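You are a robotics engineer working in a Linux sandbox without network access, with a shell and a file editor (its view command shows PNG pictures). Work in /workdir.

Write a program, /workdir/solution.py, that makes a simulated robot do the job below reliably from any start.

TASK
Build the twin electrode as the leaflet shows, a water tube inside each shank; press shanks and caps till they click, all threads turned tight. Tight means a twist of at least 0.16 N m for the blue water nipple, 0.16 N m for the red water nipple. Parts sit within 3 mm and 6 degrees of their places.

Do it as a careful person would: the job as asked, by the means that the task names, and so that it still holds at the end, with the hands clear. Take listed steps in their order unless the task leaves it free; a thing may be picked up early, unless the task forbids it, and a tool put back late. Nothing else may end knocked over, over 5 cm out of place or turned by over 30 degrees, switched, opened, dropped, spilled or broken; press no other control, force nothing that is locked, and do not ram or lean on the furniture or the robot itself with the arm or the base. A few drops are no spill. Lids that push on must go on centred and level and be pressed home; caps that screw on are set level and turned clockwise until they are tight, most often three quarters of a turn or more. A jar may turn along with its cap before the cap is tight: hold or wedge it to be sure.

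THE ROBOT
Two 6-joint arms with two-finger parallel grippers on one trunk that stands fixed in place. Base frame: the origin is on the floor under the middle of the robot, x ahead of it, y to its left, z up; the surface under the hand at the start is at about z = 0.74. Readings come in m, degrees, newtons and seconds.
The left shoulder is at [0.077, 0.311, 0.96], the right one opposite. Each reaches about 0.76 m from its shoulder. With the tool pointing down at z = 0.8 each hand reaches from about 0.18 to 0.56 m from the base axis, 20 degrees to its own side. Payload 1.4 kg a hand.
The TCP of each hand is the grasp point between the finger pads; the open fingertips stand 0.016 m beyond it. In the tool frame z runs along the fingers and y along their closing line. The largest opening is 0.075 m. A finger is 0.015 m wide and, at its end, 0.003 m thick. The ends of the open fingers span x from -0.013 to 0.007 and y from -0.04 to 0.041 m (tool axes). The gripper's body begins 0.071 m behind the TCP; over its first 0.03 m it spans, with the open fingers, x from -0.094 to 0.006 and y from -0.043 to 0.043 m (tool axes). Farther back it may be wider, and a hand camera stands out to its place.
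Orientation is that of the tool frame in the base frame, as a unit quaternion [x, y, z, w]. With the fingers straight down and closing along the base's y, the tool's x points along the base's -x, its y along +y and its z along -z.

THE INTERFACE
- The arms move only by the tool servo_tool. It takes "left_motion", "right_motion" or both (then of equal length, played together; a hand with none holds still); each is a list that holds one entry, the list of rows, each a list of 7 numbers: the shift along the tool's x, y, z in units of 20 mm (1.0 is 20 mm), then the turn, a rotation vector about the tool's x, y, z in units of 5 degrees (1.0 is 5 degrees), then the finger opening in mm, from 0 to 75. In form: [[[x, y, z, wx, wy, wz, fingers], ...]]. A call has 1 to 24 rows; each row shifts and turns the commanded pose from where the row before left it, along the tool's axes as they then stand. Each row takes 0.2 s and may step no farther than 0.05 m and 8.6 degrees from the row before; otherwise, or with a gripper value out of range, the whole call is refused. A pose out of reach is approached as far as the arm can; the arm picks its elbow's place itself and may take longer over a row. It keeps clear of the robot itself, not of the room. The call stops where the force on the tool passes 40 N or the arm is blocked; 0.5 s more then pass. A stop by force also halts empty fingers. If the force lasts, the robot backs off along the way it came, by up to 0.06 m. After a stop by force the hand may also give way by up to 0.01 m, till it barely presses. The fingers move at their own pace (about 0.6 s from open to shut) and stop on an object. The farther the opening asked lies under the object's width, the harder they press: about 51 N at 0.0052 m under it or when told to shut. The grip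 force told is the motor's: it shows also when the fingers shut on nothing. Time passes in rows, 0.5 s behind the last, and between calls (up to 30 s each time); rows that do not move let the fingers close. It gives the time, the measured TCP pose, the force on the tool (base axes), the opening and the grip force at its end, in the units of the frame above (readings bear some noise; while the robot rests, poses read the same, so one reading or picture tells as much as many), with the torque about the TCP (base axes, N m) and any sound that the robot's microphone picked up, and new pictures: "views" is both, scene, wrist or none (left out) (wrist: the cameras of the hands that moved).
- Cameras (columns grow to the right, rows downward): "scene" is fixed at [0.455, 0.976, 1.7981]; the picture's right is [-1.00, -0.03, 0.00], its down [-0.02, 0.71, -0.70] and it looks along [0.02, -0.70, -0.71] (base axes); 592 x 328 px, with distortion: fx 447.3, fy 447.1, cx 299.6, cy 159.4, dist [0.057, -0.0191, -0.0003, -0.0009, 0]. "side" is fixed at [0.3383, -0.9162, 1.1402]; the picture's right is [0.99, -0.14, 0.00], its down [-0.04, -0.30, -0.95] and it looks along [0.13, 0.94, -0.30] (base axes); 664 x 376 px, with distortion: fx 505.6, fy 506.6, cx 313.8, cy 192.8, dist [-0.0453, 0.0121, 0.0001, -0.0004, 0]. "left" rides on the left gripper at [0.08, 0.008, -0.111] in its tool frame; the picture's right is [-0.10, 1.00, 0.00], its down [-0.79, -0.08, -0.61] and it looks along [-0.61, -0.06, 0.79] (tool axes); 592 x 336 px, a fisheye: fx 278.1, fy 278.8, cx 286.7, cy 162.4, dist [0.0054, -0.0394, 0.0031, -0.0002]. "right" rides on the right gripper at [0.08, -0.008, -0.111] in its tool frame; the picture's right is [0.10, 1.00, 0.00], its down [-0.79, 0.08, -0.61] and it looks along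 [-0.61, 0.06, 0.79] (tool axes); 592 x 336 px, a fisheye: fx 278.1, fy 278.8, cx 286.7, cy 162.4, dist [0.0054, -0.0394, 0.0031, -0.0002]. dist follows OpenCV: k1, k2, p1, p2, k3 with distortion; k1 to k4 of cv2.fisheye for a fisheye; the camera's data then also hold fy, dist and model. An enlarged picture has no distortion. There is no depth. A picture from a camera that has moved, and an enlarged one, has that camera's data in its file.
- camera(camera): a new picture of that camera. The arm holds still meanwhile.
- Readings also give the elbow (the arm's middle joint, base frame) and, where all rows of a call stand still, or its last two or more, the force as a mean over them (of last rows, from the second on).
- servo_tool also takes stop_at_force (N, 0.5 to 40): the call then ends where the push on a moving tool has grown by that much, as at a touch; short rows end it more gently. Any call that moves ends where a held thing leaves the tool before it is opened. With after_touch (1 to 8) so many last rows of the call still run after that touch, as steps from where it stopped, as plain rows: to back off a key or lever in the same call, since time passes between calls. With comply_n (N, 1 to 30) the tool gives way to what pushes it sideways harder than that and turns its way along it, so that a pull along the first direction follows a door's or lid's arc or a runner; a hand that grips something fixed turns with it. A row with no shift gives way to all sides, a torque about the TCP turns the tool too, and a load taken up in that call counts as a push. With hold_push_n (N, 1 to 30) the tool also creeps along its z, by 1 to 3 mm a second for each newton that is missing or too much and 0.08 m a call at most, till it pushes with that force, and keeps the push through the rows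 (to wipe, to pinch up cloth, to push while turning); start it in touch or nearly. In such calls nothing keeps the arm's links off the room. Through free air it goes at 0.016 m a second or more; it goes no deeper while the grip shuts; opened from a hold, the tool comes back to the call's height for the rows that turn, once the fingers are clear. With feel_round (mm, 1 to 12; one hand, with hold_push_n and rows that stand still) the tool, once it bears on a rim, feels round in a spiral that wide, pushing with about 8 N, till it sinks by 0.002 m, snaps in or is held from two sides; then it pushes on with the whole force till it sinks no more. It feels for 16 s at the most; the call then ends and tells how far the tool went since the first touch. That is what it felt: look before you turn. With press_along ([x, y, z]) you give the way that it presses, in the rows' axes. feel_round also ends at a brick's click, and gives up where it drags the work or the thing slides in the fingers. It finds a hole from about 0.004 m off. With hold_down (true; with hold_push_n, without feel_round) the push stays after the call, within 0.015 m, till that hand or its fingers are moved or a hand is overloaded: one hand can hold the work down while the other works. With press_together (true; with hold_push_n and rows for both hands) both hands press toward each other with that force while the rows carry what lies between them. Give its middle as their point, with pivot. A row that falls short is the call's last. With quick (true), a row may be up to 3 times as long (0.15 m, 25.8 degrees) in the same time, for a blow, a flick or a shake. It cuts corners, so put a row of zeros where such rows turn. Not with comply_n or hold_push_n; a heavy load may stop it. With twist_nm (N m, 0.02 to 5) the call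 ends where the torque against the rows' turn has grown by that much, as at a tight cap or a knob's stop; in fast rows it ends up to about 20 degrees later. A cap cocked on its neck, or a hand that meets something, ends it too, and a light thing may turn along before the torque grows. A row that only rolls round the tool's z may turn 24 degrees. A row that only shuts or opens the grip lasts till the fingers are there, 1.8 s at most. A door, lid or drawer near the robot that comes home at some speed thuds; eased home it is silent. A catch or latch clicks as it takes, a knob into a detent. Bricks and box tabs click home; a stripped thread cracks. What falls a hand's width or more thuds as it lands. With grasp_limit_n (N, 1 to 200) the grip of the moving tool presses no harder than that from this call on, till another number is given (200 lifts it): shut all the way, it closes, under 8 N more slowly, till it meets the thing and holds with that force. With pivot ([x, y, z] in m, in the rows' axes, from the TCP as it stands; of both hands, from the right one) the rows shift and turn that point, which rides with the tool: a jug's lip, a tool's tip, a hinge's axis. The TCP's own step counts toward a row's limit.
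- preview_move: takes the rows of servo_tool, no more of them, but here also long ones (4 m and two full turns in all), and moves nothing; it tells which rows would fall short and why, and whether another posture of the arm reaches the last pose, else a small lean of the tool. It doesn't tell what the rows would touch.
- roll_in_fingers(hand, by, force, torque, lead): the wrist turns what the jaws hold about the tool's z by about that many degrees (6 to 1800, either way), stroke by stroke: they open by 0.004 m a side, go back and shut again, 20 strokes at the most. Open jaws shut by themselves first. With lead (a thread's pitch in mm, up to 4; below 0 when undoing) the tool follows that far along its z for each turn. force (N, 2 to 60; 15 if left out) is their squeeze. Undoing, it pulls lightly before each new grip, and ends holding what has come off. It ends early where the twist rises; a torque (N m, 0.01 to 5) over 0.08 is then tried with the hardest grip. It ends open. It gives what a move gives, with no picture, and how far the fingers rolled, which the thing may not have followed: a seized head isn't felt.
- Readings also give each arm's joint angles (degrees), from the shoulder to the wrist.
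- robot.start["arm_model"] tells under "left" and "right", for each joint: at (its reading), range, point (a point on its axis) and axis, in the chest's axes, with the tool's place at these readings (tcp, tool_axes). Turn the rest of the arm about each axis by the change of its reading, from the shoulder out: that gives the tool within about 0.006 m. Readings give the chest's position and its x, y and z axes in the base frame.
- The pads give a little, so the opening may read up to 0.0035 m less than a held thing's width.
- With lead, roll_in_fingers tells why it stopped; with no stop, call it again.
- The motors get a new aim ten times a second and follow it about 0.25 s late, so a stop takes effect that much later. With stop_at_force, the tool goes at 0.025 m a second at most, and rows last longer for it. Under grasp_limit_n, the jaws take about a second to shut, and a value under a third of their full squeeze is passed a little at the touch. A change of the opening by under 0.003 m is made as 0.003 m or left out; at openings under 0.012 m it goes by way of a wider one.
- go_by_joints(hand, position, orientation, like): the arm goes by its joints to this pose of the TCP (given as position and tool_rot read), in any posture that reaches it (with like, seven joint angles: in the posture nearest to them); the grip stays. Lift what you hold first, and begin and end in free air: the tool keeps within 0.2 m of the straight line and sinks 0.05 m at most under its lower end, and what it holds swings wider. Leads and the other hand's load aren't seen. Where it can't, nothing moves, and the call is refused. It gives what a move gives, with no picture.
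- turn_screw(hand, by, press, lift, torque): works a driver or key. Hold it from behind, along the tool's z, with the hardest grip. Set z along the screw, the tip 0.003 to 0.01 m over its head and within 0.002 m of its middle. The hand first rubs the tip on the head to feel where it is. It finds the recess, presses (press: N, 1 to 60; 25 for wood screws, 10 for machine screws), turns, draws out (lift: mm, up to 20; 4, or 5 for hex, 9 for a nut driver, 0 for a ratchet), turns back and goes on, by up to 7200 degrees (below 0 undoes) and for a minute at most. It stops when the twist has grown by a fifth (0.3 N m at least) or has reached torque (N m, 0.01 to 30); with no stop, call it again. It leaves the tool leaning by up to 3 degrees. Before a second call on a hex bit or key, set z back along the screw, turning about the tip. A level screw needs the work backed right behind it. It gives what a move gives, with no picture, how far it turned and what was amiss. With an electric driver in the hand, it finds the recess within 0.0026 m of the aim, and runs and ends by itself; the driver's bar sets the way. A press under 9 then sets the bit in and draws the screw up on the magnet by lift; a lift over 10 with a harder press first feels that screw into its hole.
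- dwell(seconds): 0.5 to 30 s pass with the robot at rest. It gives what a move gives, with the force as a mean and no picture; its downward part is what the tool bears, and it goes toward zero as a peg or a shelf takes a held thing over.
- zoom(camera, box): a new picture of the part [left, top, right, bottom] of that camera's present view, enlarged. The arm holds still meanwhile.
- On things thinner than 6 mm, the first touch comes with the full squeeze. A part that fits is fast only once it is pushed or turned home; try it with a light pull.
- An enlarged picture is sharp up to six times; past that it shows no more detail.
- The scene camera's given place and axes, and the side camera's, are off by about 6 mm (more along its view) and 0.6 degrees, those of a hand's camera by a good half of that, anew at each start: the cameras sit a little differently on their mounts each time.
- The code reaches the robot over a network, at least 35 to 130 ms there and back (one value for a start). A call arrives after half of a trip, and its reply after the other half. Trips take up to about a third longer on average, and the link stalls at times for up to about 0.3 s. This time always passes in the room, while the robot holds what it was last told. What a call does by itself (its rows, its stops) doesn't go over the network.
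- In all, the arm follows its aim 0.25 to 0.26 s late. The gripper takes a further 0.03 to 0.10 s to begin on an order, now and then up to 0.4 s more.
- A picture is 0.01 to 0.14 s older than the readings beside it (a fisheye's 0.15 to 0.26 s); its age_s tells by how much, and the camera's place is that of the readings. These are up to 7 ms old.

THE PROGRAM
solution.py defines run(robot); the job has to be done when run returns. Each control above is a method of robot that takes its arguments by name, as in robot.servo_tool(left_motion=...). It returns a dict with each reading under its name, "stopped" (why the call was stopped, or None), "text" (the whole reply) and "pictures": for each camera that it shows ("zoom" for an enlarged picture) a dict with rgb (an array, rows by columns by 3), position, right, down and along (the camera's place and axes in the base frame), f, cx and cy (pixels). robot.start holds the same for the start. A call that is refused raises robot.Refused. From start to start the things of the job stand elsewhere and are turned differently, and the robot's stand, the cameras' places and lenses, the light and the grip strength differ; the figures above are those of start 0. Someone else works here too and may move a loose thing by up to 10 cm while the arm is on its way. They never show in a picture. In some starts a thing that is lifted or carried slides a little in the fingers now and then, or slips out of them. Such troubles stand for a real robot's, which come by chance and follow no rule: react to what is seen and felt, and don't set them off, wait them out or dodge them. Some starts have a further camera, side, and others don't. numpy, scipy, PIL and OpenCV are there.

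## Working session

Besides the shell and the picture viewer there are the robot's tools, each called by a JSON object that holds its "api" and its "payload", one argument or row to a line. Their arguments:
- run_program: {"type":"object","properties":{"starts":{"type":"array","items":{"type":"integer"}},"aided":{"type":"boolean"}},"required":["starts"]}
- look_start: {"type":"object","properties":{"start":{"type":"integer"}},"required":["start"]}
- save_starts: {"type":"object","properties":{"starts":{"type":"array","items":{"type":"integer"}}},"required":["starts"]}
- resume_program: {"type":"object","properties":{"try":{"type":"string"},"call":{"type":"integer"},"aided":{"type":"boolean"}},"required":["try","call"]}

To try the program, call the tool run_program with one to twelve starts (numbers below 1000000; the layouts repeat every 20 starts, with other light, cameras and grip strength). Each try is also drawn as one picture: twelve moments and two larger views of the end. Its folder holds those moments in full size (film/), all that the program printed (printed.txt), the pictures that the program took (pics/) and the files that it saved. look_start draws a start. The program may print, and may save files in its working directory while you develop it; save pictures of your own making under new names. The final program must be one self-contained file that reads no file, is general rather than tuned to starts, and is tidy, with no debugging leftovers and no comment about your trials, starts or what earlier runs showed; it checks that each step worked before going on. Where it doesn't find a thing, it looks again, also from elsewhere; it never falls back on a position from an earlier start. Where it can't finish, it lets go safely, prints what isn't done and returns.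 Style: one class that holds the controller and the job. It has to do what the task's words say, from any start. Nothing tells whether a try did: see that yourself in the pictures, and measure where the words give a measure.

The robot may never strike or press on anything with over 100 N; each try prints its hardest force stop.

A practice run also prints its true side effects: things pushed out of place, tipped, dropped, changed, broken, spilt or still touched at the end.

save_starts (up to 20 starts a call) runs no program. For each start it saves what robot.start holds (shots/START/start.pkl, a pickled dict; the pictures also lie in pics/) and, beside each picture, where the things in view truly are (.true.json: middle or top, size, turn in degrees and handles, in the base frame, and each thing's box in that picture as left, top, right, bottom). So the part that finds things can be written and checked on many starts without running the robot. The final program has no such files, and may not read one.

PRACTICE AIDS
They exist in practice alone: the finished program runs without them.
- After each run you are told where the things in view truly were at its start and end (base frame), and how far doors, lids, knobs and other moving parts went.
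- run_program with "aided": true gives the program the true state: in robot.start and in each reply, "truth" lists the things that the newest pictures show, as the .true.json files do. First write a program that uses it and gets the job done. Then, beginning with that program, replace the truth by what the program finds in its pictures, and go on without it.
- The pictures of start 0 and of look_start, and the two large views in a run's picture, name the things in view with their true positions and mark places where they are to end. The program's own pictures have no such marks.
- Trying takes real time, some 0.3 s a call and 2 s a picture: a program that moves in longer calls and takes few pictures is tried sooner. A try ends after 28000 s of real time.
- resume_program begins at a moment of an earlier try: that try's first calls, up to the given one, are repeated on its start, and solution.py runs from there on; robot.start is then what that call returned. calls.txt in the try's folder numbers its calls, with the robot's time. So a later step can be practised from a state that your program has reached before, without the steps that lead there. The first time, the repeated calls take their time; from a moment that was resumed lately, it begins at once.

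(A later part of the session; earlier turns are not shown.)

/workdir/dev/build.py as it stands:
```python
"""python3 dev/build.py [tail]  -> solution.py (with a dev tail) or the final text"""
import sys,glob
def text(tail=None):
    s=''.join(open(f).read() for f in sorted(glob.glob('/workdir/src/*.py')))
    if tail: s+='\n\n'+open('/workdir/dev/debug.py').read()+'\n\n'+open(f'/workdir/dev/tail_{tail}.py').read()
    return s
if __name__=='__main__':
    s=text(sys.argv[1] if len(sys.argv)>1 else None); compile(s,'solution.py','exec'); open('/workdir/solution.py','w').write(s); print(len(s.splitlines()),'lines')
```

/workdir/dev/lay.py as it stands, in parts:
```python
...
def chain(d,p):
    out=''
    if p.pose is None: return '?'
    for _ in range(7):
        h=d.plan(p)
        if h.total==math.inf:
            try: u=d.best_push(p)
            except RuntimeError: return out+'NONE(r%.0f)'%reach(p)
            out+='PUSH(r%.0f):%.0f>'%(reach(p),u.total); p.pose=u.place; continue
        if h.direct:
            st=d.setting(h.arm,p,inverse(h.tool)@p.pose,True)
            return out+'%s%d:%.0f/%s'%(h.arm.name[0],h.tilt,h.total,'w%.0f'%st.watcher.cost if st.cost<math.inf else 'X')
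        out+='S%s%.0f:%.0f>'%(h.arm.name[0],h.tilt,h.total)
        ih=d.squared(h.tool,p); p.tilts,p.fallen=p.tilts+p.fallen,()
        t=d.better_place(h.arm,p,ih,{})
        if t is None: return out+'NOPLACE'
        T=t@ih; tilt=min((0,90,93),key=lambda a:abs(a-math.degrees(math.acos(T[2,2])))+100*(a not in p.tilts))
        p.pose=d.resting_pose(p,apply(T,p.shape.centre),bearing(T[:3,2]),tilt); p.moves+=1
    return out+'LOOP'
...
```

```bash
cd /workdir/dev; sed -i "s/(reach(p),u.total)/(reach(p),0)/" lay.py; export OMP_NUM_THREADS=1; timeout 570 python3 lay.py 2>&1 | cut -c1-220
```

```text
 0 l57:6/w8(l21@10) r-50:7/w7(r21@10) l18:4/w8[l18] r18:5/w8[r18] l34:3/w3 r42:3/w3 l-50:8/w2[l26] Sr0:4>r70:6/w3[r26] l34:4/w8 r34:4/w8 l63:9/w7[l26] r-50:8/w7[r26]   30s
 1 l-42:6/w6(l22@10) r-42:6/w7(l17@26) l18:4/w8[l18] r34:5/w8[l26] l26:3/w3 l42:4/w3 PUSH(r574):0>Sl48:12>l57:5/w3[l18] Sr36:8>l70:6/w3[l18] l34:3/w8 r42:4/w9 Sl24:5>l70:6/w8[l18] r-50:11/w7[l26]   96s
 2 l-58:7/w9(l22@10) Sl0:3>l-58:9/w19(l22@10) l0:5/w7[l10] l18:4/w8[l10] l18:3/w3 l26:3/w3 Sl0:7>l70:6/w3[l10] Sl0:4>l63:6/w7[l10] l26:4/w9 l18:4/w8 l57:6/w9[l10] l-50:8/w14[l10]   28s
 3 Sl0:2>l63:5/w7(l22@10) l63:5/w8(l19@18) l18:4/w8[l18] l26:5/w8[l18] l34:3/w3 r48:4/w3 Sl0:3>l70:5/w3[l18] r57:5/w3[l18] l26:4/w8 r53:5/w9 Sl0:3>l57:6/w8[l18] Sr12:4>l57:5/w8[l18]   55s
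 4 Sl0:3>l63:5/w8(l22@10) r-42:6/w7(l17@26) l34:6/w8[l18] r42:5/w8[l26] l26:3/w3 r48:4/w3 Sl18:5>l57:5/w3[l18] r57:6/w3[l18] l34:4/w8 l34:4/w8 Sl36:7>l63:6/w8[l18] l70:7/w8[l26]   59s
 5 l63:7/w8(r9@18) Sr23:7>r53:5/w7(r22@10) l42:5/w8[r26] r18:4/w8[r18] l42:3/w3 r34:4/w3 l-58:13/w13[r18] Sr0:3>r70:5/w3[r18] r34:4/w8 r26:4/w8 l-50:11/w7[r26] Sr24:6>l70:6/w8[r18]   56s
 6 Sl0:2>l53:5/w8(l21@10) r-42:6/w7(r21@10) l42:5/w8[l18] r26:5/w8[r18] l34:3/w3 r34:4/w3 l80:7/w3[l26] Sr0:3>l57:5/w4[r26] Sl12:6>l34:4/w8 r42:4/w9 l70:6/w8[l26] r-58:8/w8[r26]   53s
 7 l53:5/w7(l22@10) Sl24:6>r53:5/w8(r17@18) l26:4/w7[l18] r26:5/w8[r26] l34:3/w3 r48:4/w3 Sl0:10>l57:5/w3[l18] r80:7/w3[l26] l34:4/w8 l34:4/w8 l-50:8/w6[l26] Sr12:5>l57:6/w8[l26]   69s
 8 Sl24:4>l57:5/w7(l22@10) r70:6/w8(l19@18) l26:4/w8[l18] l26:4/w8[l18] l34:3/w3 r48:4/w3 Sl24:6>l57:5/w3[l18] Sl24:7>r57:5/w3[l18] l34:4/w8 r48:4/w9 l70:6/w8[l18] l53:8/w8[l18]   63s
 9 r57:6/w8(l22@10) r-50:7/w7(r17@18) l26:4/w7[l18] r26:5/w8[r26] l34:3/w3 r42:4/w3 l70:7/w3[l18] r-50:9/w10[l26] l34:4/w8 l34:4/w8 Sl0:4>r63:6/w8[l26] r90:10/w11[l26]   42s
10 l53:5/w7(l22@10) r-58:11/w16(r17@18) l26:5/w7[l18] r42:5/w8[r26] l34:3/w3 r48:4/w3 l63:5/w3[l18] r80:7/w3[l26] l34:4/w8 l42:4/w9 Sl24:6>l57:6/w8[l26] r63:6/w8[l26]   56s
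11 Sl48:6>l63:5/w8(l22@10) r-58:12/w16(r17@18) l48:5/w7[l18] r26:5/w8[r26] l34:3/w3 r42:4/w3 l70:6/w3[l18] r80:12/w3[l26] l26:4/w8 l48:4/w9 l80:7/w8[l26] r80:7/w8[l26]   41s
12 l-42:6/w7(l22@10) l57:5/w8(r17@18) l42:5/w7[l18] l42:5/w8[r26] l34:3/w3 r48:4/w3 l70:6/w3[l18] Sl39:13>r57:5/w3[l26] l34:4/w8 r42:4/w8 l70:7/w8[l26] r57:5/w8[l26]   49s
13 l48:5/w8(r9@18) r-50:7/w6(r22@10) l53:8/w8[r26] r18:4/w8[r18] l42:3/w3 r26:4/w3 l57:5/w3[r18] Sr0:3>r70:5/w3[r18] r34:4/w8 r26:4/w8 PUSH(r715):0>Sl84:8>l70:6/w8[r26] Sr72:8>r57:6/w8[r18]   60s
14 Sl0:2>r-58:8/w18(l17@18) r-42:6/w7(r22@10) l42:5/w8[l26] r18:4/w8[r18] l42:3/w3 r34:4/w3 l57:5/w3[r26] Sr12:7>r57:5/w3[r18] r42:4/w8 r34:4/w8 l-50:8/w7[r26] r70:7/w8[r18]   41s
15 Sl0:2>l53:5/w7(l22@10) r-58:8/w7(r17@18) l48:5/w7[l18] r26:5/w8[r26] l34:3/w3 r34:4/w3 Sl0:4>l57:5/w3[l18] Sr12:5>l70:6/w3[l26] l48:4/w8 l34:4/w8 l80:9/w7[l26] l57:6/w8[l26]   51s
16 Sr0:2>l63:6/w8(l21@10) r-42:6/w7(r21@10) l18:4/w8[l18] r26:5/w8[r18] l34:3/w3 r34:4/w3 l-58:8/w11[l26] Sr3:7>l57:5/w4[r26] l48:4/w9 r34:4/w8 l-50:9/w7[l26] r57:5/w8[r26]   43s
17 l70:6/w8(l22@10) Sr12:5>l63:6/w8(l19@18) l18:5/w8[l18] l34:5/w8[l18] l34:3/w3 r48:4/w3 Sl0:3>l70:5/w3[l18] r80:6/w3[l18] l26:4/w8 r48:4/w9 l80:10/w8[l18] r90:8/w9[l18]   45s
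18 Sl36:5>r53:5/w8(l21@10) l63:8/w8(r21@10) l18:4/w7[l18] r26:4/w7[r18] l34:3/w3 r34:4/w3 r70:8/w3[l26] Sr0:3>r63:5/w3[r26] l34:4/w8 r34:4/w8 Sl0:3>r63:6/w8[l26] l53:8/w8[r26]   59s
19 Sl0:2>l57:5/w8(l22@10) l-50:9/w15(l17@26) l18:4/w8[l18] r48:5/w8[l26] l34:3/w3 r48:4/w3 l70:11/w3[l18] r80:9/w3[l18] l34:4/w8 l34:4/w8 l90:10/w10[l18] Sr0:4>l57:6/w8[l26]   40s
```

```bash
cd /workdir; python3 dev/build.py; cp solution.py dev/sol_036.py; tail -5 solution.py
```

```text
2116 lines
        print('Not done: ' + ', '.join(missing) if missing else 'The twin electrode is built.')


def run(robot):
    TwinElectrode(robot).build()
```

{"api": "run_program", "payload": {
  "starts": [240,243,249,252,255,256,257,258,259,261,253,242]
}}

```text
start 240: the program ran to its end; ended at 1589 s after 861 calls; force stops 0; side effects: none; picture: runs/036_start240/film.png
truly, at the start (base frame, m): long water tube middle [0.417, 0.211, 0.791], turned -100.0 degrees; spatter sleeve middle [0.367, 0.345, 0.752], turned -39.0 degrees; short water tube middle [0.601, -0.274, 0.779], turned -83.0 degrees; spatter sleeve middle [0.44, -0.18, 0.752], turned -46.0 degrees; long shank middle [0.651, 0.148, 0.752], turned 164.0 degrees; welding cap middle [0.633, 0.402, 0.748], turned 121.0 degrees; blue water nipple middle [0.567, 0.334, 0.753], turned -104.0 degrees; blue dust cap middle [0.498, 0.275, 0.75], turned -81.0 degrees; short shank middle [0.517, -0.164, 0.752], turned 148.0 degrees; welding cap middle [0.556, -0.353, 0.748], turned -149.0 degrees; red water nipple middle [0.669, -0.158, 0.753], turned -173.0 degrees; red dust cap middle [0.346, -0.24, 0.75], turned -51.0 degrees; long shank block middle [0.417, 0.211, 0.75], turned -100.0 degrees; short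 shank block middle [0.601, -0.274, 0.75], turned -83.0 degrees
truly, at the end (base frame, m): long water tube middle [0.525, 0.033, 0.807], turned -59.0 degrees; spatter sleeve middle [0.525, 0.033, 0.816], turned -21.0 degrees; short water tube middle [0.525, -0.033, 0.795], turned -60.0 degrees; spatter sleeve middle [0.525, -0.034, 0.816], turned 62.0 degrees; long shank middle [0.525, 0.033, 0.826], turned -143.0 degrees; welding cap middle [0.525, 0.033, 0.877], turned 151.0 degrees; blue water nipple middle [0.525, 0.09, 0.802], turned 148.0 degrees; blue dust cap middle [0.525, 0.09, 0.816], turned -75.0 degrees; short shank middle [0.525, -0.033, 0.814], turned -72.0 degrees; welding cap middle [0.525, -0.033, 0.852], turned -82.0 degrees; red water nipple middle [0.525, -0.09, 0.802], turned -90.0 degrees; red dust cap middle [0.525, -0.09, 0.816], turned -98.0 degrees; long shank block middle [0.417, 0.211, 0.75], turned -100.0 degrees; short shank block middle [0.6, -0.274, 0.751], turned -83.0 degrees
The twin electrode is built.

start 243: the program ran to its end; ended at 1740 s after 953 calls; force stops 0; side effects: none; picture: runs/036_start243/film.png
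truly, at the start (base frame, m): long water tube middle [0.504, 0.428, 0.791], turned -107.0 degrees; spatter sleeve middle [0.274, 0.261, 0.752], turned -56.0 degrees; short water tube middle [0.641, -0.08, 0.779], turned -103.0 degrees; spatter sleeve middle [0.67, -0.152, 0.752], turned -87.0 degrees; long shank middle [0.68, 0.392, 0.752], turned 10.0 degrees; welding cap middle [0.612, 0.274, 0.748], turned -33.0 degrees; blue water nipple middle [0.395, 0.188, 0.753], turned -29.0 degrees; blue dust cap middle [0.393, 0.403, 0.75], turned -47.0 degrees; short shank middle [0.441, -0.225, 0.752], turned 112.0 degrees; welding cap middle [0.469, 0.009, 0.748], turned 68.0 degrees; red water nipple middle [0.385, 0.061, 0.753], turned -135.0 degrees; red dust cap middle [0.308, 0.026, 0.75], turned 24.0 degrees; long shank block middle [0.504, 0.428, 0.75], turned -107.0 degrees; short shank block middle [0.641, -0.08, 0.75], turned -103.0 degrees
truly, at the end (base frame, m): long water tube middle [0.525, 0.183, 0.807], turned -110.0 degrees; spatter sleeve middle [0.525, 0.183, 0.816], turned 3.0 degrees; short water tube middle [0.525, 0.117, 0.795], turned -80.0 degrees; spatter sleeve middle [0.525, 0.117, 0.816], turned -52.0 degrees; long shank middle [0.525, 0.183, 0.826], turned 143.0 degrees; welding cap middle [0.525, 0.183, 0.876], turned 81.0 degrees; blue water nipple middle [0.525, 0.24, 0.802], turned 146.0 degrees; blue dust cap middle [0.525, 0.24, 0.816], turned -56.0 degrees; short shank middle [0.525, 0.117, 0.814], turned -150.0 degrees; welding cap middle [0.525, 0.117, 0.852], turned 149.0 degrees; red water nipple middle [0.525, 0.06, 0.802], turned -41.0 degrees; red dust cap middle [0.525, 0.06, 0.816], turned 77.0 degrees; long shank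 block middle [0.504, 0.428, 0.751], turned -107.0 degrees
The twin electrode is built.

start 249: the program ran to its end; ended at 1716 s after 957 calls; force stops 0; side effects: none; picture: runs/036_start249/film.png
truly, at the start (base frame, m): long water tube middle [0.564, 0.319, 0.791], turned -95.0 degrees; spatter sleeve middle [0.425, 0.328, 0.752], turned 39.0 degrees; short water tube middle [0.474, -0.209, 0.779], turned -59.0 degrees; spatter sleeve middle [0.411, 0.057, 0.752], turned 90.0 degrees; long shank middle [0.349, 0.059, 0.752], turned -86.0 degrees; welding cap middle [0.605, 0.191, 0.748], turned -69.0 degrees; blue water nipple middle [0.349, -0.011, 0.753], turned -60.0 degrees; blue dust cap middle [0.533, 0.22, 0.75], turned -131.0 degrees; short shank middle [0.383, -0.364, 0.752], turned -151.0 degrees; welding cap middle [0.594, -0.175, 0.748], turned 80.0 degrees; red water nipple middle [0.33, -0.36, 0.753], turned 124.0 degrees; red dust cap middle [0.43, -0.05, 0.75], turned -121.0 degrees; short shank block middle [0.474, -0.209, 0.75], turned -59.0 degrees; long shank block middle [0.564, 0.319, 0.75], turned -95.0 degrees
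truly, at the end (base frame, m): long water tube middle [0.525, 0.083, 0.807], turned -129.0 degrees; spatter sleeve middle [0.525, 0.083, 0.816], turned 29.0 degrees; short water tube middle [0.525, 0.017, 0.795], turned -60.0 degrees; spatter sleeve middle [0.525, 0.017, 0.816], turned 56.0 degrees; long shank middle [0.525, 0.083, 0.826], turned 150.0 degrees; welding cap middle [0.525, 0.083, 0.876], turned -149.0 degrees; blue water nipple middle [0.525, 0.14, 0.802], turned -141.0 degrees; blue dust cap middle [0.525, 0.14, 0.816], turned -172.0 degrees; short shank middle [0.525, 0.017, 0.814], turned 151.0 degrees; welding cap middle [0.525, 0.017, 0.852], turned 180.0 degrees; red water nipple middle [0.525, -0.04, 0.802], turned 162.0 degrees; red dust cap middle [0.525, -0.04, 0.816], turned -146.0 degrees; short shank block middle [0.475, -0.209, 0.75], turned -59.0 degrees; long shank block middle [0.564, 0.319, 0.75], turned -95.0 degrees
The twin electrode is built.

start 252: the program ran to its end; ended at 1621 s after 885 calls; force stops 0; side effects: none; picture: runs/036_start252/film.png
truly, at the start (base frame, m): long water tube middle [0.414, 0.242, 0.791], turned -98.0 degrees; spatter sleeve middle [0.424, 0.137, 0.752], turned 96.0 degrees; short water tube middle [0.561, -0.195, 0.779], turned -80.0 degrees; spatter sleeve middle [0.597, -0.294, 0.752], turned 22.0 degrees; long shank middle [0.358, 0.134, 0.752], turned 19.0 degrees; welding cap middle [0.429, 0.311, 0.748], turned -103.0 degrees; blue water nipple middle [0.531, 0.423, 0.753], turned -119.0 degrees; blue dust cap middle [0.658, 0.139, 0.75], turned 100.0 degrees; short shank middle [0.676, -0.035, 0.752], turned -28.0 degrees; welding cap middle [0.341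, 0.014, 0.748], turned -57.0 degrees; red water nipple middle [0.423, 0.027, 0.753], turned -142.0 degrees; red dust cap middle [0.637, 0.101, 0.75], turned 69.0 degrees; long shank block middle [0.414, 0.242, 0.75], turned -98.0 degrees; short shank block middle [0.561, -0.195, 0.75], turned -80.0 degrees
truly, at the end (base frame, m): long water tube middle [0.525, 0.083, 0.807], turned -160.0 degrees; spatter sleeve middle [0.525, 0.083, 0.816], turned 19.0 degrees; short water tube middle [0.525, 0.017, 0.795], turned -60.0 degrees; spatter sleeve middle [0.525, 0.017, 0.816], turned 66.0 degrees; long shank middle [0.525, 0.083, 0.826], turned 177.0 degrees; welding cap middle [0.525, 0.083, 0.876], turned 128.0 degrees; blue water nipple middle [0.525, 0.14, 0.802], turned 90.0 degrees; blue dust cap middle [0.525, 0.14, 0.816], turned 126.0 degrees; short shank middle [0.525, 0.017, 0.814], turned 160.0 degrees; welding cap middle [0.525, 0.017, 0.852], turned -139.0 degrees; red water nipple middle [0.525, -0.04, 0.802], turned 148.0 degrees; red dust cap middle [0.525, -0.04, 0.816], turned 67.0 degrees; long shank block middle [0.414, 0.242, 0.75], turned -98.0 degrees; short shank block middle [0.56, -0.195, 0.75], turned -80.0 degrees
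The twin electrode is built.

start 255: the program ran to its end; ended at 1834 s after 991 calls; force stops 0; side effects: none; picture: runs/036_start255/film.png
truly, at the start (base frame, m): long water tube middle [0.416, 0.278, 0.791], turned -80.0 degrees; spatter sleeve middle [0.697, 0.311, 0.752], turned -121.0 degrees; short water tube middle [0.45, -0.216, 0.779], turned -85.0 degrees; spatter sleeve middle [0.293, -0.061, 0.752], turned 31.0 degrees; long shank middle [0.601, 0.115, 0.752], turned -8.0 degrees; welding cap middle [0.528, 0.316, 0.748], turned 53.0 degrees; blue water nipple middle [0.422, 0.112, 0.753], turned -3.0 degrees; blue dust cap middle [0.686, 0.367, 0.75], turned -125.0 degrees; short shank middle [0.735, -0.149, 0.752], turned 41.0 degrees; welding cap middle [0.375, 0.021, 0.748], turned -150.0 degrees; red water nipple middle [0.61, -0.271, 0.753], turned 157.0 degrees; red dust cap middle [0.392, -0.315, 0.75], turned -94.0 degrees; long shank block middle [0.416, 0.278, 0.75], turned -80.0 degrees; short shank block middle [0.45, -0.216, 0.75], turned -85.0 degrees
truly, at the end (base frame, m): long water tube middle [0.525, 0.083, 0.807], turned -160.0 degrees; spatter sleeve middle [0.525, 0.083, 0.816], turned -131.0 degrees; short water tube middle [0.525, 0.017, 0.795], turned -121.0 degrees; spatter sleeve middle [0.526, 0.017, 0.816], turned 90.0 degrees; long shank middle [0.525, 0.083, 0.826], turned 70.0 degrees; welding cap middle [0.525, 0.083, 0.876], turned -180.0 degrees; blue water nipple middle [0.525, 0.14, 0.802], turned 145.0 degrees; blue dust cap middle [0.525, 0.14, 0.816], turned -175.0 degrees; short shank middle [0.525, 0.017, 0.814], turned 160.0 degrees; welding cap middle [0.525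, 0.017, 0.852], turned 139.0 degrees; red water nipple middle [0.525, -0.04, 0.802], turned -81.0 degrees; red dust cap middle [0.525, -0.04, 0.816], turned 38.0 degrees; long shank block middle [0.416, 0.278, 0.75], turned -80.0 degrees; short shank block middle [0.45, -0.216, 0.75], turned -85.0 degrees
The twin electrode is built.

start 256: the program ran to its end; ended at 1777 s after 955 calls; force stops 0; side effects: none; picture: runs/036_start256/film.png
truly, at the start (base frame, m): long water tube middle [0.502, 0.272, 0.791], turned -78.0 degrees; spatter sleeve middle [0.676, 0.372, 0.752], turned -101.0 degrees; short water tube middle [0.522, -0.24, 0.779], turned -86.0 degrees; spatter sleeve middle [0.387, -0.158, 0.752], turned 128.0 degrees; long shank middle [0.43, 0.353, 0.752], turned -169.0 degrees; welding cap middle [0.639, 0.184, 0.748], turned -167.0 degrees; blue water nipple middle [0.396, -0.052, 0.753], turned -3.0 degrees; blue dust cap middle [0.404, 0.054, 0.75], turned -27.0 degrees; short shank middle [0.621, -0.057, 0.752], turned 90.0 degrees; welding cap middle [0.304, -0.19, 0.748], turned -51.0 degrees; red water nipple middle [0.525, -0.311, 0.753], turned -140.0 degrees; red dust cap middle [0.401, -0.255, 0.75], turned 114.0 degrees; short shank block middle [0.522, -0.24, 0.75], turned -86.0 degrees; long shank block middle [0.502, 0.272, 0.75], turned -78.0 degrees
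truly, at the end (base frame, m): long water tube middle [0.525, 0.033, 0.807], turned -87.0 degrees; spatter sleeve middle [0.525, 0.034, 0.816], turned -170.0 degrees; short water tube middle [0.525, -0.033, 0.795], turned -40.0 degrees; spatter sleeve middle [0.525, -0.033, 0.816], turned 143.0 degrees; long shank middle [0.525, 0.033, 0.826], turned -148.0 degrees; welding cap middle [0.525, 0.033, 0.876], turned 80.0 degrees; blue water nipple middle [0.525, 0.09, 0.802], turned 66.0 degrees; blue dust cap middle [0.525, 0.09, 0.816], turned -38.0 degrees; short shank middle [0.525, -0.033, 0.814], turned 149.0 degrees; welding cap middle [0.525, -0.033, 0.852], turned -140.0 degrees; red water nipple middle [0.525, -0.09, 0.802], turned -105.0 degrees; red dust cap middle [0.525, -0.09, 0.816], turned -158.0 degrees; long shank block middle [0.502, 0.272, 0.75], turned -78.0 degrees; short shank block middle [0.522, -0.24, 0.75], turned -86.0 degrees
The twin electrode is built.

start 257: the program ran to its end; ended at 1669 s after 912 calls; force stops 0; side effects: none; picture: runs/036_start257/film.png
truly, at the start (base frame, m): long water tube middle [0.543, 0.369, 0.791], turned -97.0 degrees; spatter sleeve middle [0.407, 0.209, 0.752], turned 25.0 degrees; short water tube middle [0.55, -0.134, 0.779], turned -64.0 degrees; spatter sleeve middle [0.43, -0.249, 0.752], turned 26.0 degrees; long shank middle [0.644, 0.287, 0.752], turned -10.0 degrees; welding cap middle [0.63, 0.171, 0.748], turned 84.0 degrees; blue water nipple middle [0.435, 0.52, 0.753], turned 101.0 degrees; blue dust cap middle [0.294, 0.391, 0.75], turned -159.0 degrees; short shank middle [0.333, -0.027, 0.752], turned 142.0 degrees; welding cap middle [0.536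, -0.267, 0.748], turned 67.0 degrees; red water nipple middle [0.591, -0.06, 0.753], turned -79.0 degrees; red dust cap middle [0.603, 0.043, 0.75], turned -54.0 degrees; long shank block middle [0.543, 0.369, 0.75], turned -97.0 degrees; short shank block middle [0.55, -0.134, 0.75], turned -64.0 degrees
truly, at the end (base frame, m): long water tube middle [0.525, 0.183, 0.807], turned -141.0 degrees; spatter sleeve middle [0.525, 0.183, 0.816], turned 52.0 degrees; short water tube middle [0.525, 0.117, 0.795], turned -70.0 degrees; spatter sleeve middle [0.525, 0.117, 0.816], turned 4.0 degrees; long shank middle [0.525, 0.183, 0.826], turned 142.0 degrees; welding cap middle [0.525, 0.183, 0.876], turned 161.0 degrees; blue water nipple middle [0.525, 0.24, 0.802], turned 120.0 degrees; blue dust cap middle [0.525, 0.24, 0.816], turned -142.0 degrees; short shank middle [0.525, 0.117, 0.814], turned -171.0 degrees; welding cap middle [0.525, 0.117, 0.852], turned -111.0 degrees; red water nipple middle [0.525, 0.06, 0.802], turned 175.0 degrees; red dust cap middle [0.525, 0.06, 0.816], turned -72.0 degrees; long shank block middle [0.543, 0.369, 0.75], turned -97.0 degrees; short shank block middle [0.549, -0.135, 0.75], turned -64.0 degrees
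The twin electrode is built.

start 258: the program ran to its end; ended at 1721 s after 911 calls; force stops 0; side effects: none; picture: runs/036_start258/film.png
truly, at the start (base frame, m): long water tube middle [0.499, 0.215, 0.791], turned -86.0 degrees; spatter sleeve middle [0.378, 0.278, 0.752], turned -173.0 degrees; short water tube middle [0.521, -0.256, 0.779], turned -69.0 degrees; spatter sleeve middle [0.403, 0.01, 0.752], turned 133.0 degrees; long shank middle [0.319, 0.076, 0.752], turned 114.0 degrees; welding cap middle [0.61, 0.297, 0.748], turned -9.0 degrees; blue water nipple middle [0.669, 0.218, 0.753], turned 56.0 degrees; blue dust cap middle [0.446, 0.138, 0.75], turned -86.0 degrees; short shank middle [0.555, -0.445, 0.752], turned -53.0 degrees; welding cap middle [0.444, -0.075, 0.748], turned -163.0 degrees; red water nipple middle [0.392, -0.094, 0.753], turned 68.0 degrees; red dust cap middle [0.582, -0.37, 0.75], turned 105.0 degrees; long shank block middle [0.499, 0.215, 0.75], turned -86.0 degrees; short shank block middle [0.521, -0.256, 0.75], turned -69.0 degrees
truly, at the end (base frame, m): long water tube middle [0.525, 0.033, 0.807], turned -60.0 degrees; spatter sleeve middle [0.525, 0.033, 0.816], turned -151.0 degrees; short water tube middle [0.525, -0.033, 0.795], turned -51.0 degrees; spatter sleeve middle [0.525, -0.032, 0.816], turned 163.0 degrees; long shank middle [0.525, 0.033, 0.826], turned -148.0 degrees; welding cap middle [0.525, 0.033, 0.876], turned -140.0 degrees; blue water nipple middle [0.525, 0.09, 0.802], turned -176.0 degrees; blue dust cap middle [0.525, 0.09, 0.816], turned -76.0 degrees; short shank middle [0.525, -0.033, 0.814], turned -160.0 degrees; welding cap middle [0.525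, -0.033, 0.853], turned -81.0 degrees; red water nipple middle [0.525, -0.09, 0.802], turned -139.0 degrees; red dust cap middle [0.525, -0.09, 0.816], turned 155.0 degrees; long shank block middle [0.499, 0.215, 0.75], turned -86.0 degrees; short shank block middle [0.522, -0.257, 0.751], turned -69.0 degrees
The twin electrode is built.

start 259: the program ran to its end; ended at 1717 s after 965 calls; force stops 0; side effects: none; picture: runs/036_start259/film.png
truly, at the start (base frame, m): long water tube middle [0.502, 0.305, 0.791], turned -92.0 degrees; spatter sleeve middle [0.352, 0.282, 0.752], turned -44.0 degrees; short water tube middle [0.503, -0.167, 0.779], turned -114.0 degrees; spatter sleeve middle [0.415, 0.053, 0.752], turned 116.0 degrees; long shank middle [0.664, 0.318, 0.752], turned -87.0 degrees; welding cap middle [0.409, 0.143, 0.748], turned -1.0 degrees; blue water nipple middle [0.459, 0.483, 0.753], turned 18.0 degrees; blue dust cap middle [0.537, 0.413, 0.75], turned -56.0 degrees; short shank middle [0.497, -0.074, 0.752], turned -42.0 degrees; welding cap middle [0.569, -0.078, 0.748], turned 85.0 degrees; red water nipple middle [0.617, 0.041, 0.753], turned 166.0 degrees; red dust cap middle [0.643, -0.136, 0.75], turned 75.0 degrees; long shank block middle [0.502, 0.305, 0.75], turned -92.0 degrees; short shank block middle [0.503, -0.167, 0.75], turned -114.0 degrees
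truly, at the end (base frame, m): long water tube middle [0.525, 0.133, 0.807], turned -107.0 degrees; spatter sleeve middle [0.526, 0.133, 0.816], turned -30.0 degrees; short water tube middle [0.525, 0.067, 0.795], turned -140.0 degrees; spatter sleeve middle [0.525, 0.067, 0.816], turned 161.0 degrees; long shank middle [0.525, 0.133, 0.826], turned 110.0 degrees; welding cap middle [0.525, 0.133, 0.876], turned -179.0 degrees; blue water nipple middle [0.525, 0.19, 0.802], turned 179.0 degrees; blue dust cap middle [0.525, 0.19, 0.816], turned -105.0 degrees; short shank middle [0.525, 0.067, 0.814], turned 179.0 degrees; welding cap middle [0.525, 0.067, 0.852], turned -130.0 degrees; red water nipple middle [0.525, 0.01, 0.802], turned -160.0 degrees; red dust cap middle [0.525, 0.01, 0.816], turned 82.0 degrees; long shank block middle [0.502, 0.305, 0.75], turned -92.0 degrees; short shank block middle [0.502, -0.167, 0.75], turned -114.0 degrees
Trying again: the long shank's welding cap is not where it was seen
Trying again: the right arm was stopped: stopped in row 1 (right hand): the held thing left the tool; the commanded pose is now the measured one
The twin electrode is built.

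start 261: the program ran to its end; ended at 1925 s after 995 calls; force stops 1, the hardest at 40 N; side effects: none; picture: runs/036_start261/film.png
truly, at the start (base frame, m): long water tube middle [0.416, 0.303, 0.791], turned -86.0 degrees; spatter sleeve middle [0.571, 0.399, 0.752], turned -146.0 degrees; short water tube middle [0.471, -0.079, 0.779], turned -96.0 degrees; spatter sleeve middle [0.544, -0.211, 0.752], turned 13.0 degrees; long shank middle [0.583, 0.063, 0.752], turned 94.0 degrees; welding cap middle [0.656, 0.406, 0.748], turned 83.0 degrees; blue water nipple middle [0.433, 0.132, 0.753], turned 179.0 degrees; blue dust cap middle [0.475, 0.37, 0.75], turned -38.0 degrees; short shank middle [0.66, -0.019, 0.752], turned -23.0 degrees; welding cap middle [0.44, -0.346, 0.748], turned 144.0 degrees; red water nipple middle [0.655, -0.156, 0.753], turned -155.0 degrees; red dust cap middle [0.558, -0.163, 0.75], turned 90.0 degrees; long shank block middle [0.416, 0.303, 0.75], turned -86.0 degrees; short shank block middle [0.471, -0.079, 0.75], turned -96.0 degrees
truly, at the end (base frame, m): long water tube middle [0.525, 0.133, 0.807], turned -150.0 degrees; spatter sleeve middle [0.525, 0.133, 0.816], turned 140.0 degrees; short water tube middle [0.525, 0.067, 0.795], turned -90.0 degrees; spatter sleeve middle [0.525, 0.067, 0.816], turned 82.0 degrees; long shank middle [0.525, 0.133, 0.826], turned 30.0 degrees; welding cap middle [0.525, 0.133, 0.876], turned 148.0 degrees; blue water nipple middle [0.525, 0.19, 0.802], turned 91.0 degrees; blue dust cap middle [0.525, 0.19, 0.816], turned -90.0 degrees; short shank middle [0.525, 0.067, 0.814], turned 160.0 degrees; welding cap middle [0.525, 0.067, 0.852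], turned -149.0 degrees; red water nipple middle [0.525, 0.01, 0.802], turned -95.0 degrees; red dust cap middle [0.525, 0.01, 0.816], turned 150.0 degrees; long shank block middle [0.416, 0.303, 0.75], turned -86.0 degrees
Trying again: the right arm was stopped: stopped in row 5 (right hand): the held thing left the tool; the commanded pose is now the measured one
Trying again: the left arm was stopped: stopped in row 2 (left hand): the force on the tool passed its limit at 40 N (the readings are from after the stop); the commanded pose is now the measured one
The twin electrode is built.

start 253: the program ran to its end; ended at 2110 s after 1139 calls; force stops 0; side effects: none; picture: runs/036_start253/film.png
truly, at the start (base frame, m): long water tube middle [0.497, 0.144, 0.791], turned -107.0 degrees; spatter sleeve middle [0.336, 0.066, 0.752], turned 55.0 degrees; short water tube middle [0.398, -0.325, 0.779], turned -88.0 degrees; spatter sleeve middle [0.371, -0.163, 0.752], turned -70.0 degrees; long shank middle [0.497, 0.297, 0.752], turned 112.0 degrees; welding cap middle [0.728, 0.044, 0.748], turned 80.0 degrees; blue water nipple middle [0.487, 0.194, 0.756], turned 64.0 degrees; blue dust cap middle [0.735, 0.135, 0.75], turned 71.0 degrees; short shank middle [0.628, -0.42, 0.752], turned 33.0 degrees; welding cap middle [0.469, -0.082, 0.748], turned 109.0 degrees; red water nipple middle [0.506, -0.288, 0.753], turned 167.0 degrees; red dust cap middle [0.326, -0.114, 0.75], turned 98.0 degrees; short shank block middle [0.398, -0.325, 0.75], turned -88.0 degrees; long shank block middle [0.497, 0.144, 0.75], turned -107.0 degrees
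truly, at the end (base frame, m): long water tube middle [0.525, -0.067, 0.807], turned -144.0 degrees; spatter sleeve middle [0.525, -0.067, 0.816], turned 8.0 degrees; short water tube middle [0.525, -0.133, 0.795], turned -103.0 degrees; spatter sleeve middle [0.525, -0.134, 0.816], turned -110.0 degrees; long shank middle [0.525, -0.067, 0.826], turned 139.0 degrees; welding cap middle [0.525, -0.067, 0.877], turned 173.0 degrees; blue water nipple middle [0.525, -0.01, 0.802], turned 134.0 degrees; blue dust cap middle [0.525, -0.01, 0.816], turned 49.0 degrees; short shank middle [0.525, -0.133, 0.814], turned -134.0 degrees; welding cap middle [0.525, -0.133, 0.852], turned -164.0 degrees; red water nipple middle [0.525, -0.19, 0.802], turned -82.0 degrees; red dust cap middle [0.525, -0.19, 0.816], turned 43.0 degrees; short shank block middle [0.398, -0.325, 0.75], turned -88.0 degrees; long shank block middle [0.497, 0.143, 0.75], turned -107.0 degrees
Trying again: something holds up the long shank
Trying again: something holds up the long shank
The twin electrode is built.

start 242: the program ran to its end; ended at 1617 s after 906 calls; force stops 0; side effects: none; picture: runs/036_start242/film.png
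truly, at the start (base frame, m): long water tube middle [0.278, 0.653, 0.791], turned -46.0 degrees; spatter sleeve middle [0.072, 0.698, 0.752], turned 38.0 degrees; short water tube middle [0.507, 0.205, 0.779], turned -18.0 degrees; spatter sleeve middle [0.323, 0.248, 0.752], turned 15.0 degrees; long shank middle [0.48, 0.422, 0.752], turned -39.0 degrees; welding cap middle [0.201, 0.546, 0.748], turned 121.0 degrees; blue water nipple middle [0.451, 0.547, 0.753], turned 152.0 degrees; blue dust cap middle [0.037, 0.501, 0.75], turned 145.0 degrees; short shank middle [0.654, 0.298, 0.752], turned 51.0 degrees; welding cap middle [0.632, 0.199, 0.748], turned -154.0 degrees; red water nipple middle [0.253, 0.353, 0.753], turned -126.0 degrees; red dust cap middle [0.423, 0.29, 0.75], turned 134.0 degrees; long shank block middle [0.278, 0.653, 0.75], turned -46.0 degrees; short shank block middle [0.507, 0.205, 0.75], turned -18.0 degrees
truly, at the end (base frame, m): long water tube middle [0.348, 0.465, 0.807], turned -146.0 degrees; spatter sleeve middle [0.347, 0.465, 0.816], turned -129.0 degrees; short water tube middle [0.395, 0.419, 0.795], turned -45.0 degrees; spatter sleeve middle [0.395, 0.418, 0.816], turned 56.0 degrees; long shank middle [0.348, 0.465, 0.826], turned 149.0 degrees; welding cap middle [0.348, 0.465, 0.877], turned 156.0 degrees; blue water nipple middle [0.308, 0.506, 0.802], turned 146.0 degrees; blue dust cap middle [0.308, 0.506, 0.816], turned 58.0 degrees; short shank middle [0.395, 0.419, 0.814], turned -135.0 degrees; welding cap middle [0.395, 0.419, 0.852], turned -85.0 degrees; red water nipple middle [0.435, 0.378, 0.802], turned -140.0 degrees; red dust cap middle [0.435, 0.378, 0.816], turned 140.0 degrees; long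 shank block middle [0.278, 0.653, 0.75], turned -46.0 degrees; short shank block middle [0.507, 0.205, 0.75], turned -18.0 degrees
The twin electrode is built.
```

```bash
cd /workdir/runs; head -c 1200 036_start261/calls.txt; echo; grep -n -i "force on the tool\|left the tool" 036_start261/calls.txt | cut -c1-260; ls 036_start261 036_start261/film; for r in 036_start*; do echo $r $(grep -c -i "snap" $r/calls.txt) $(grep -c -i "pop" $r/calls.txt); done
```

```text
1 2.2 s servo_tool
2 3.4 s servo_tool
3 3.5 s zoom
4 4.0 s zoom
5 6.7 s servo_tool
6 7.7 s servo_tool
7 7.8 s zoom
8 10.1 s servo_tool
9 11.1 s servo_tool
10 11.2 s zoom
11 14.4 s servo_tool
12 15.4 s servo_tool
13 15.5 s zoom
14 18.5 s servo_tool
15 19.5 s servo_tool
16 19.6 s zoom
17 22.1 s servo_tool
18 23.2 s servo_tool
19 23.3 s zoom
20 25.0 s servo_tool
21 26.0 s servo_tool
22 26.1 s zoom
23 29.1 s servo_tool
24 33.0 s servo_tool
25 34.0 s servo_tool
26 34.1 s zoom
27 36.8 s servo_tool
28 37.8 s servo_tool
29 37.9 s zoom
30 40.4 s servo_tool
31 41.4 s servo_tool
32 41.5 s zoom
33 43.4 s servo_tool
34 44.4 s servo_tool
35 44.5 s zoom
36 46.5 s servo_tool
37 47.5 s servo_tool
38 47.6 s zoom
39 51.6 s servo_tool
40 51.7 s zoom
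41 52.0 s zoom
42 52.4 s zoom
43 53.0 s zoom
44 53.9 s zoom
45 55.8 s zoom
46 57.1 s zoom
47 58.2 s zoom
48 59.5 s zoom
49 61.1 s zoom
50 62.3 s zoom
51 65.7 s servo_tool
52 66.7 s servo_tool
53 66.8 s zoom
54 71.1 s servo_tool
55 72.1 s servo_tool
56 72.2 s zoom
57 79.9 s servo_tool
58 81.0 s servo_tool
59 81.1 s zoom
60 84.2 s servo_tool
61 85.6 s servo_tool
62 87.4 s servo_tool
63 88.8 s servo_tool
64 95.1 s servo_tool
65 98.7 s servo_tool
66 101.0 s se
036_start261:
calls.txt
film
film.png
pics
printed.txt
solution.py

036_start261/film:
00_0s.png
01_52s.png
02_107s.png
03_169s.png
04_282s.png
05_439s.png
06_670s.png
07_829s.png
08_1066s.png
09_1315s.png
10_1621s.png
11_1925s.png
036_start240 0 0
036_start242 0 0
036_start243 0 0
036_start249 0 0
036_start252 0 0
036_start253 0 0
036_start255 0 0
036_start256 0 0
036_start257 0 0
036_start258 0 0
036_start259 0 0
036_start261 0 0
```

View /workdir/runs/036_start261/film.png

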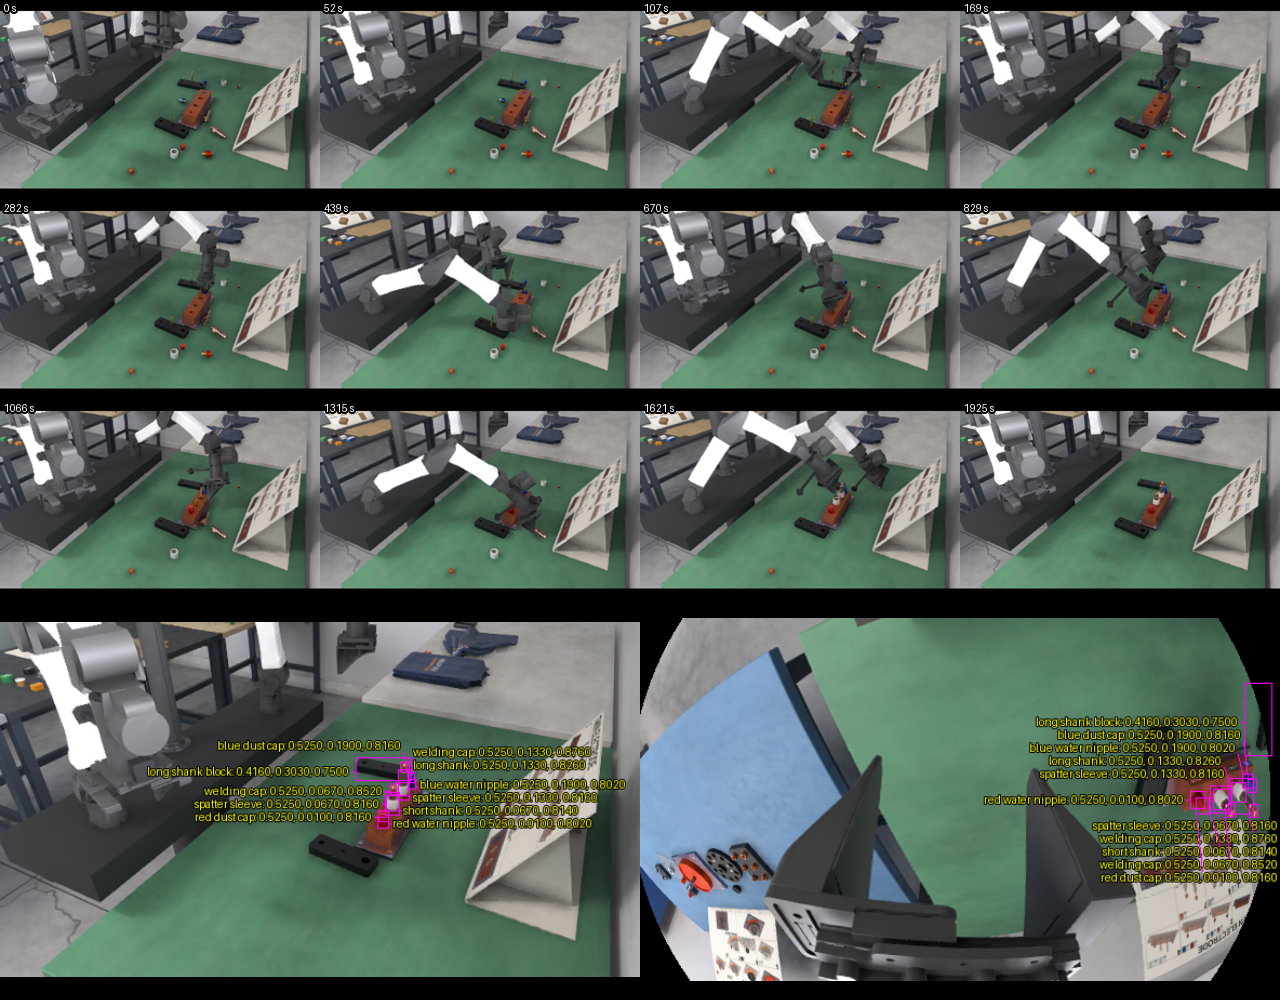

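```bash
cd /workdir; cmp solution.py dev/sol_036.py && echo same; wc -l solution.py; grep -n "open(\|truth\|np.save\|imwrite\|pickle" solution.py | head; grep -n "^class \|^def " solution.py; ls -d runs/036_*; ls runs/036_start240 runs/036_start240/film; for d in runs/036_*; do echo "== $d"; tail -n 6 $d/printed.txt; done
```

```text
same
2116 solution.py
923:        """Looks at the holder from several sides, to learn how the arm's readings differ from the truth."""
58:def pose(shift=(0, 0, 0), turn=(0, 0, 0)):
66:def inverse(matrix):
73:def apply(matrix, points):
77:def turn_of(matrix):
81:def about(point, shift=(0, 0, 0), turn=(0, 0, 0)):
86:def leaning(place, heading, tilt):
91:def euler(axes, *angles):
99:def bearing(vector):
103:def unit(vector):
107:def ring(radius, z, y=0.0, sides=32):
112:def turned(*profile, sides=32):
117:def box(xs, ys, zs, chamfer=0.0):
122:def solid(pieces, marks=(), spacing=2.0):
155:class TwinElectrode:
2115:def run(robot):
runs/036_start240
runs/036_start242
runs/036_start243
runs/036_start249
runs/036_start252
runs/036_start253
runs/036_start255
runs/036_start256
runs/036_start257
runs/036_start258
runs/036_start259
runs/036_start261
runs/036_start240:
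calls.txt
film
film.png
pics
printed.txt
solution.py

runs/036_start240/film:
00_0s.png
01_55s.png
02_97s.png
03_161s.png
04_265s.png
05_374s.png
06_579s.png
07_756s.png
08_932s.png
09_1148s.png
10_1342s.png
11_1589s.png
== runs/036_start240
The twin electrode is built.
== runs/036_start242
The twin electrode is built.
== runs/036_start243
The twin electrode is built.
== runs/036_start249
The twin electrode is built.
== runs/036_start252
The twin electrode is built.
== runs/036_start253
Trying again: something holds up the long shank
Trying again: something holds up the long shank
The twin electrode is built.
== runs/036_start255
The twin electrode is built.
== runs/036_start256
The twin electrode is built.
== runs/036_start257
The twin electrode is built.
== runs/036_start258
The twin electrode is built.
== runs/036_start259
Trying again: the long shank's welding cap is not where it was seen
Trying again: the right arm was stopped: stopped in row 1 (right hand): the held thing left the tool; the commanded pose is now the measured one
The twin electrode is built.
== runs/036_start261
Trying again: the right arm was stopped: stopped in row 5 (right hand): the held thing left the tool; the commanded pose is now the measured one
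Trying again: the left arm was stopped: stopped in row 2 (left hand): the force on the tool passed its limit at 40 N (the readings are from after the stop); the commanded pose is now the measured one
The twin electrode is built.
```

```bash
cd /workdir; for d in runs/036_*; do echo "$d $(ls $d/pics/*.png | wc -l) $(ls $d/pics/*.png | tail -n 5 | xargs -n1 basename | tr '\n' ' ')"; done; python3 -c "
from PIL import Image
print(Image.open('runs/036_start240/film.png').size)"; grep -n "40 N\|left the tool" runs/036_start261/calls.txt | cut -c1-400; head -n 5 runs/036_start261/calls.txt | cut -c1-300; wc -l runs/036_start261/calls.txt
```

```text
runs/036_start240 232 912_zoom.png 917_zoom.png 918_zoom.png 921_zoom.png 922_zoom.png 
runs/036_start242 258 960_zoom.png 964_zoom.png 965_zoom.png 968_zoom.png 969_zoom.png 
runs/036_start243 255 986_zoom.png 987_zoom.png 991_zoom.png 992_zoom.png 996_zoom.png 
runs/036_start249 266 989_zoom.png 993_zoom.png 994_zoom.png 995_zoom.png 996_zoom.png 
runs/036_start252 239 937_zoom.png 941_zoom.png 942_zoom.png 945_zoom.png 946_zoom.png 
runs/036_start253 287 989_zoom.png 991_zoom.png 992_zoom.png 996_zoom.png 997_zoom.png 
runs/036_start255 253 990_zoom.png 991_zoom.png 994_zoom.png 995_zoom.png 999_zoom.png 
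runs/036_start256 260 987_zoom.png 989_zoom.png 990_zoom.png 995_zoom.png 996_zoom.png 
runs/036_start257 257 966_zoom.png 970_zoom.png 971_zoom.png 974_zoom.png 975_zoom.png 
runs/036_start258 247 963_zoom.png 967_zoom.png 968_zoom.png 971_zoom.png 972_zoom.png 
runs/036_start259 269 988_zoom.png 991_zoom.png 992_zoom.png 994_zoom.png 995_zoom.png 
runs/036_start261 257 977_zoom.png 978_zoom.png 981_zoom.png 984_zoom.png 987_zoom.png 
(1280, 1000)
1 2.2 s servo_tool
2 3.4 s servo_tool
3 3.5 s zoom
4 4.0 s zoom
5 6.7 s servo_tool
995 runs/036_start261/calls.txt
```

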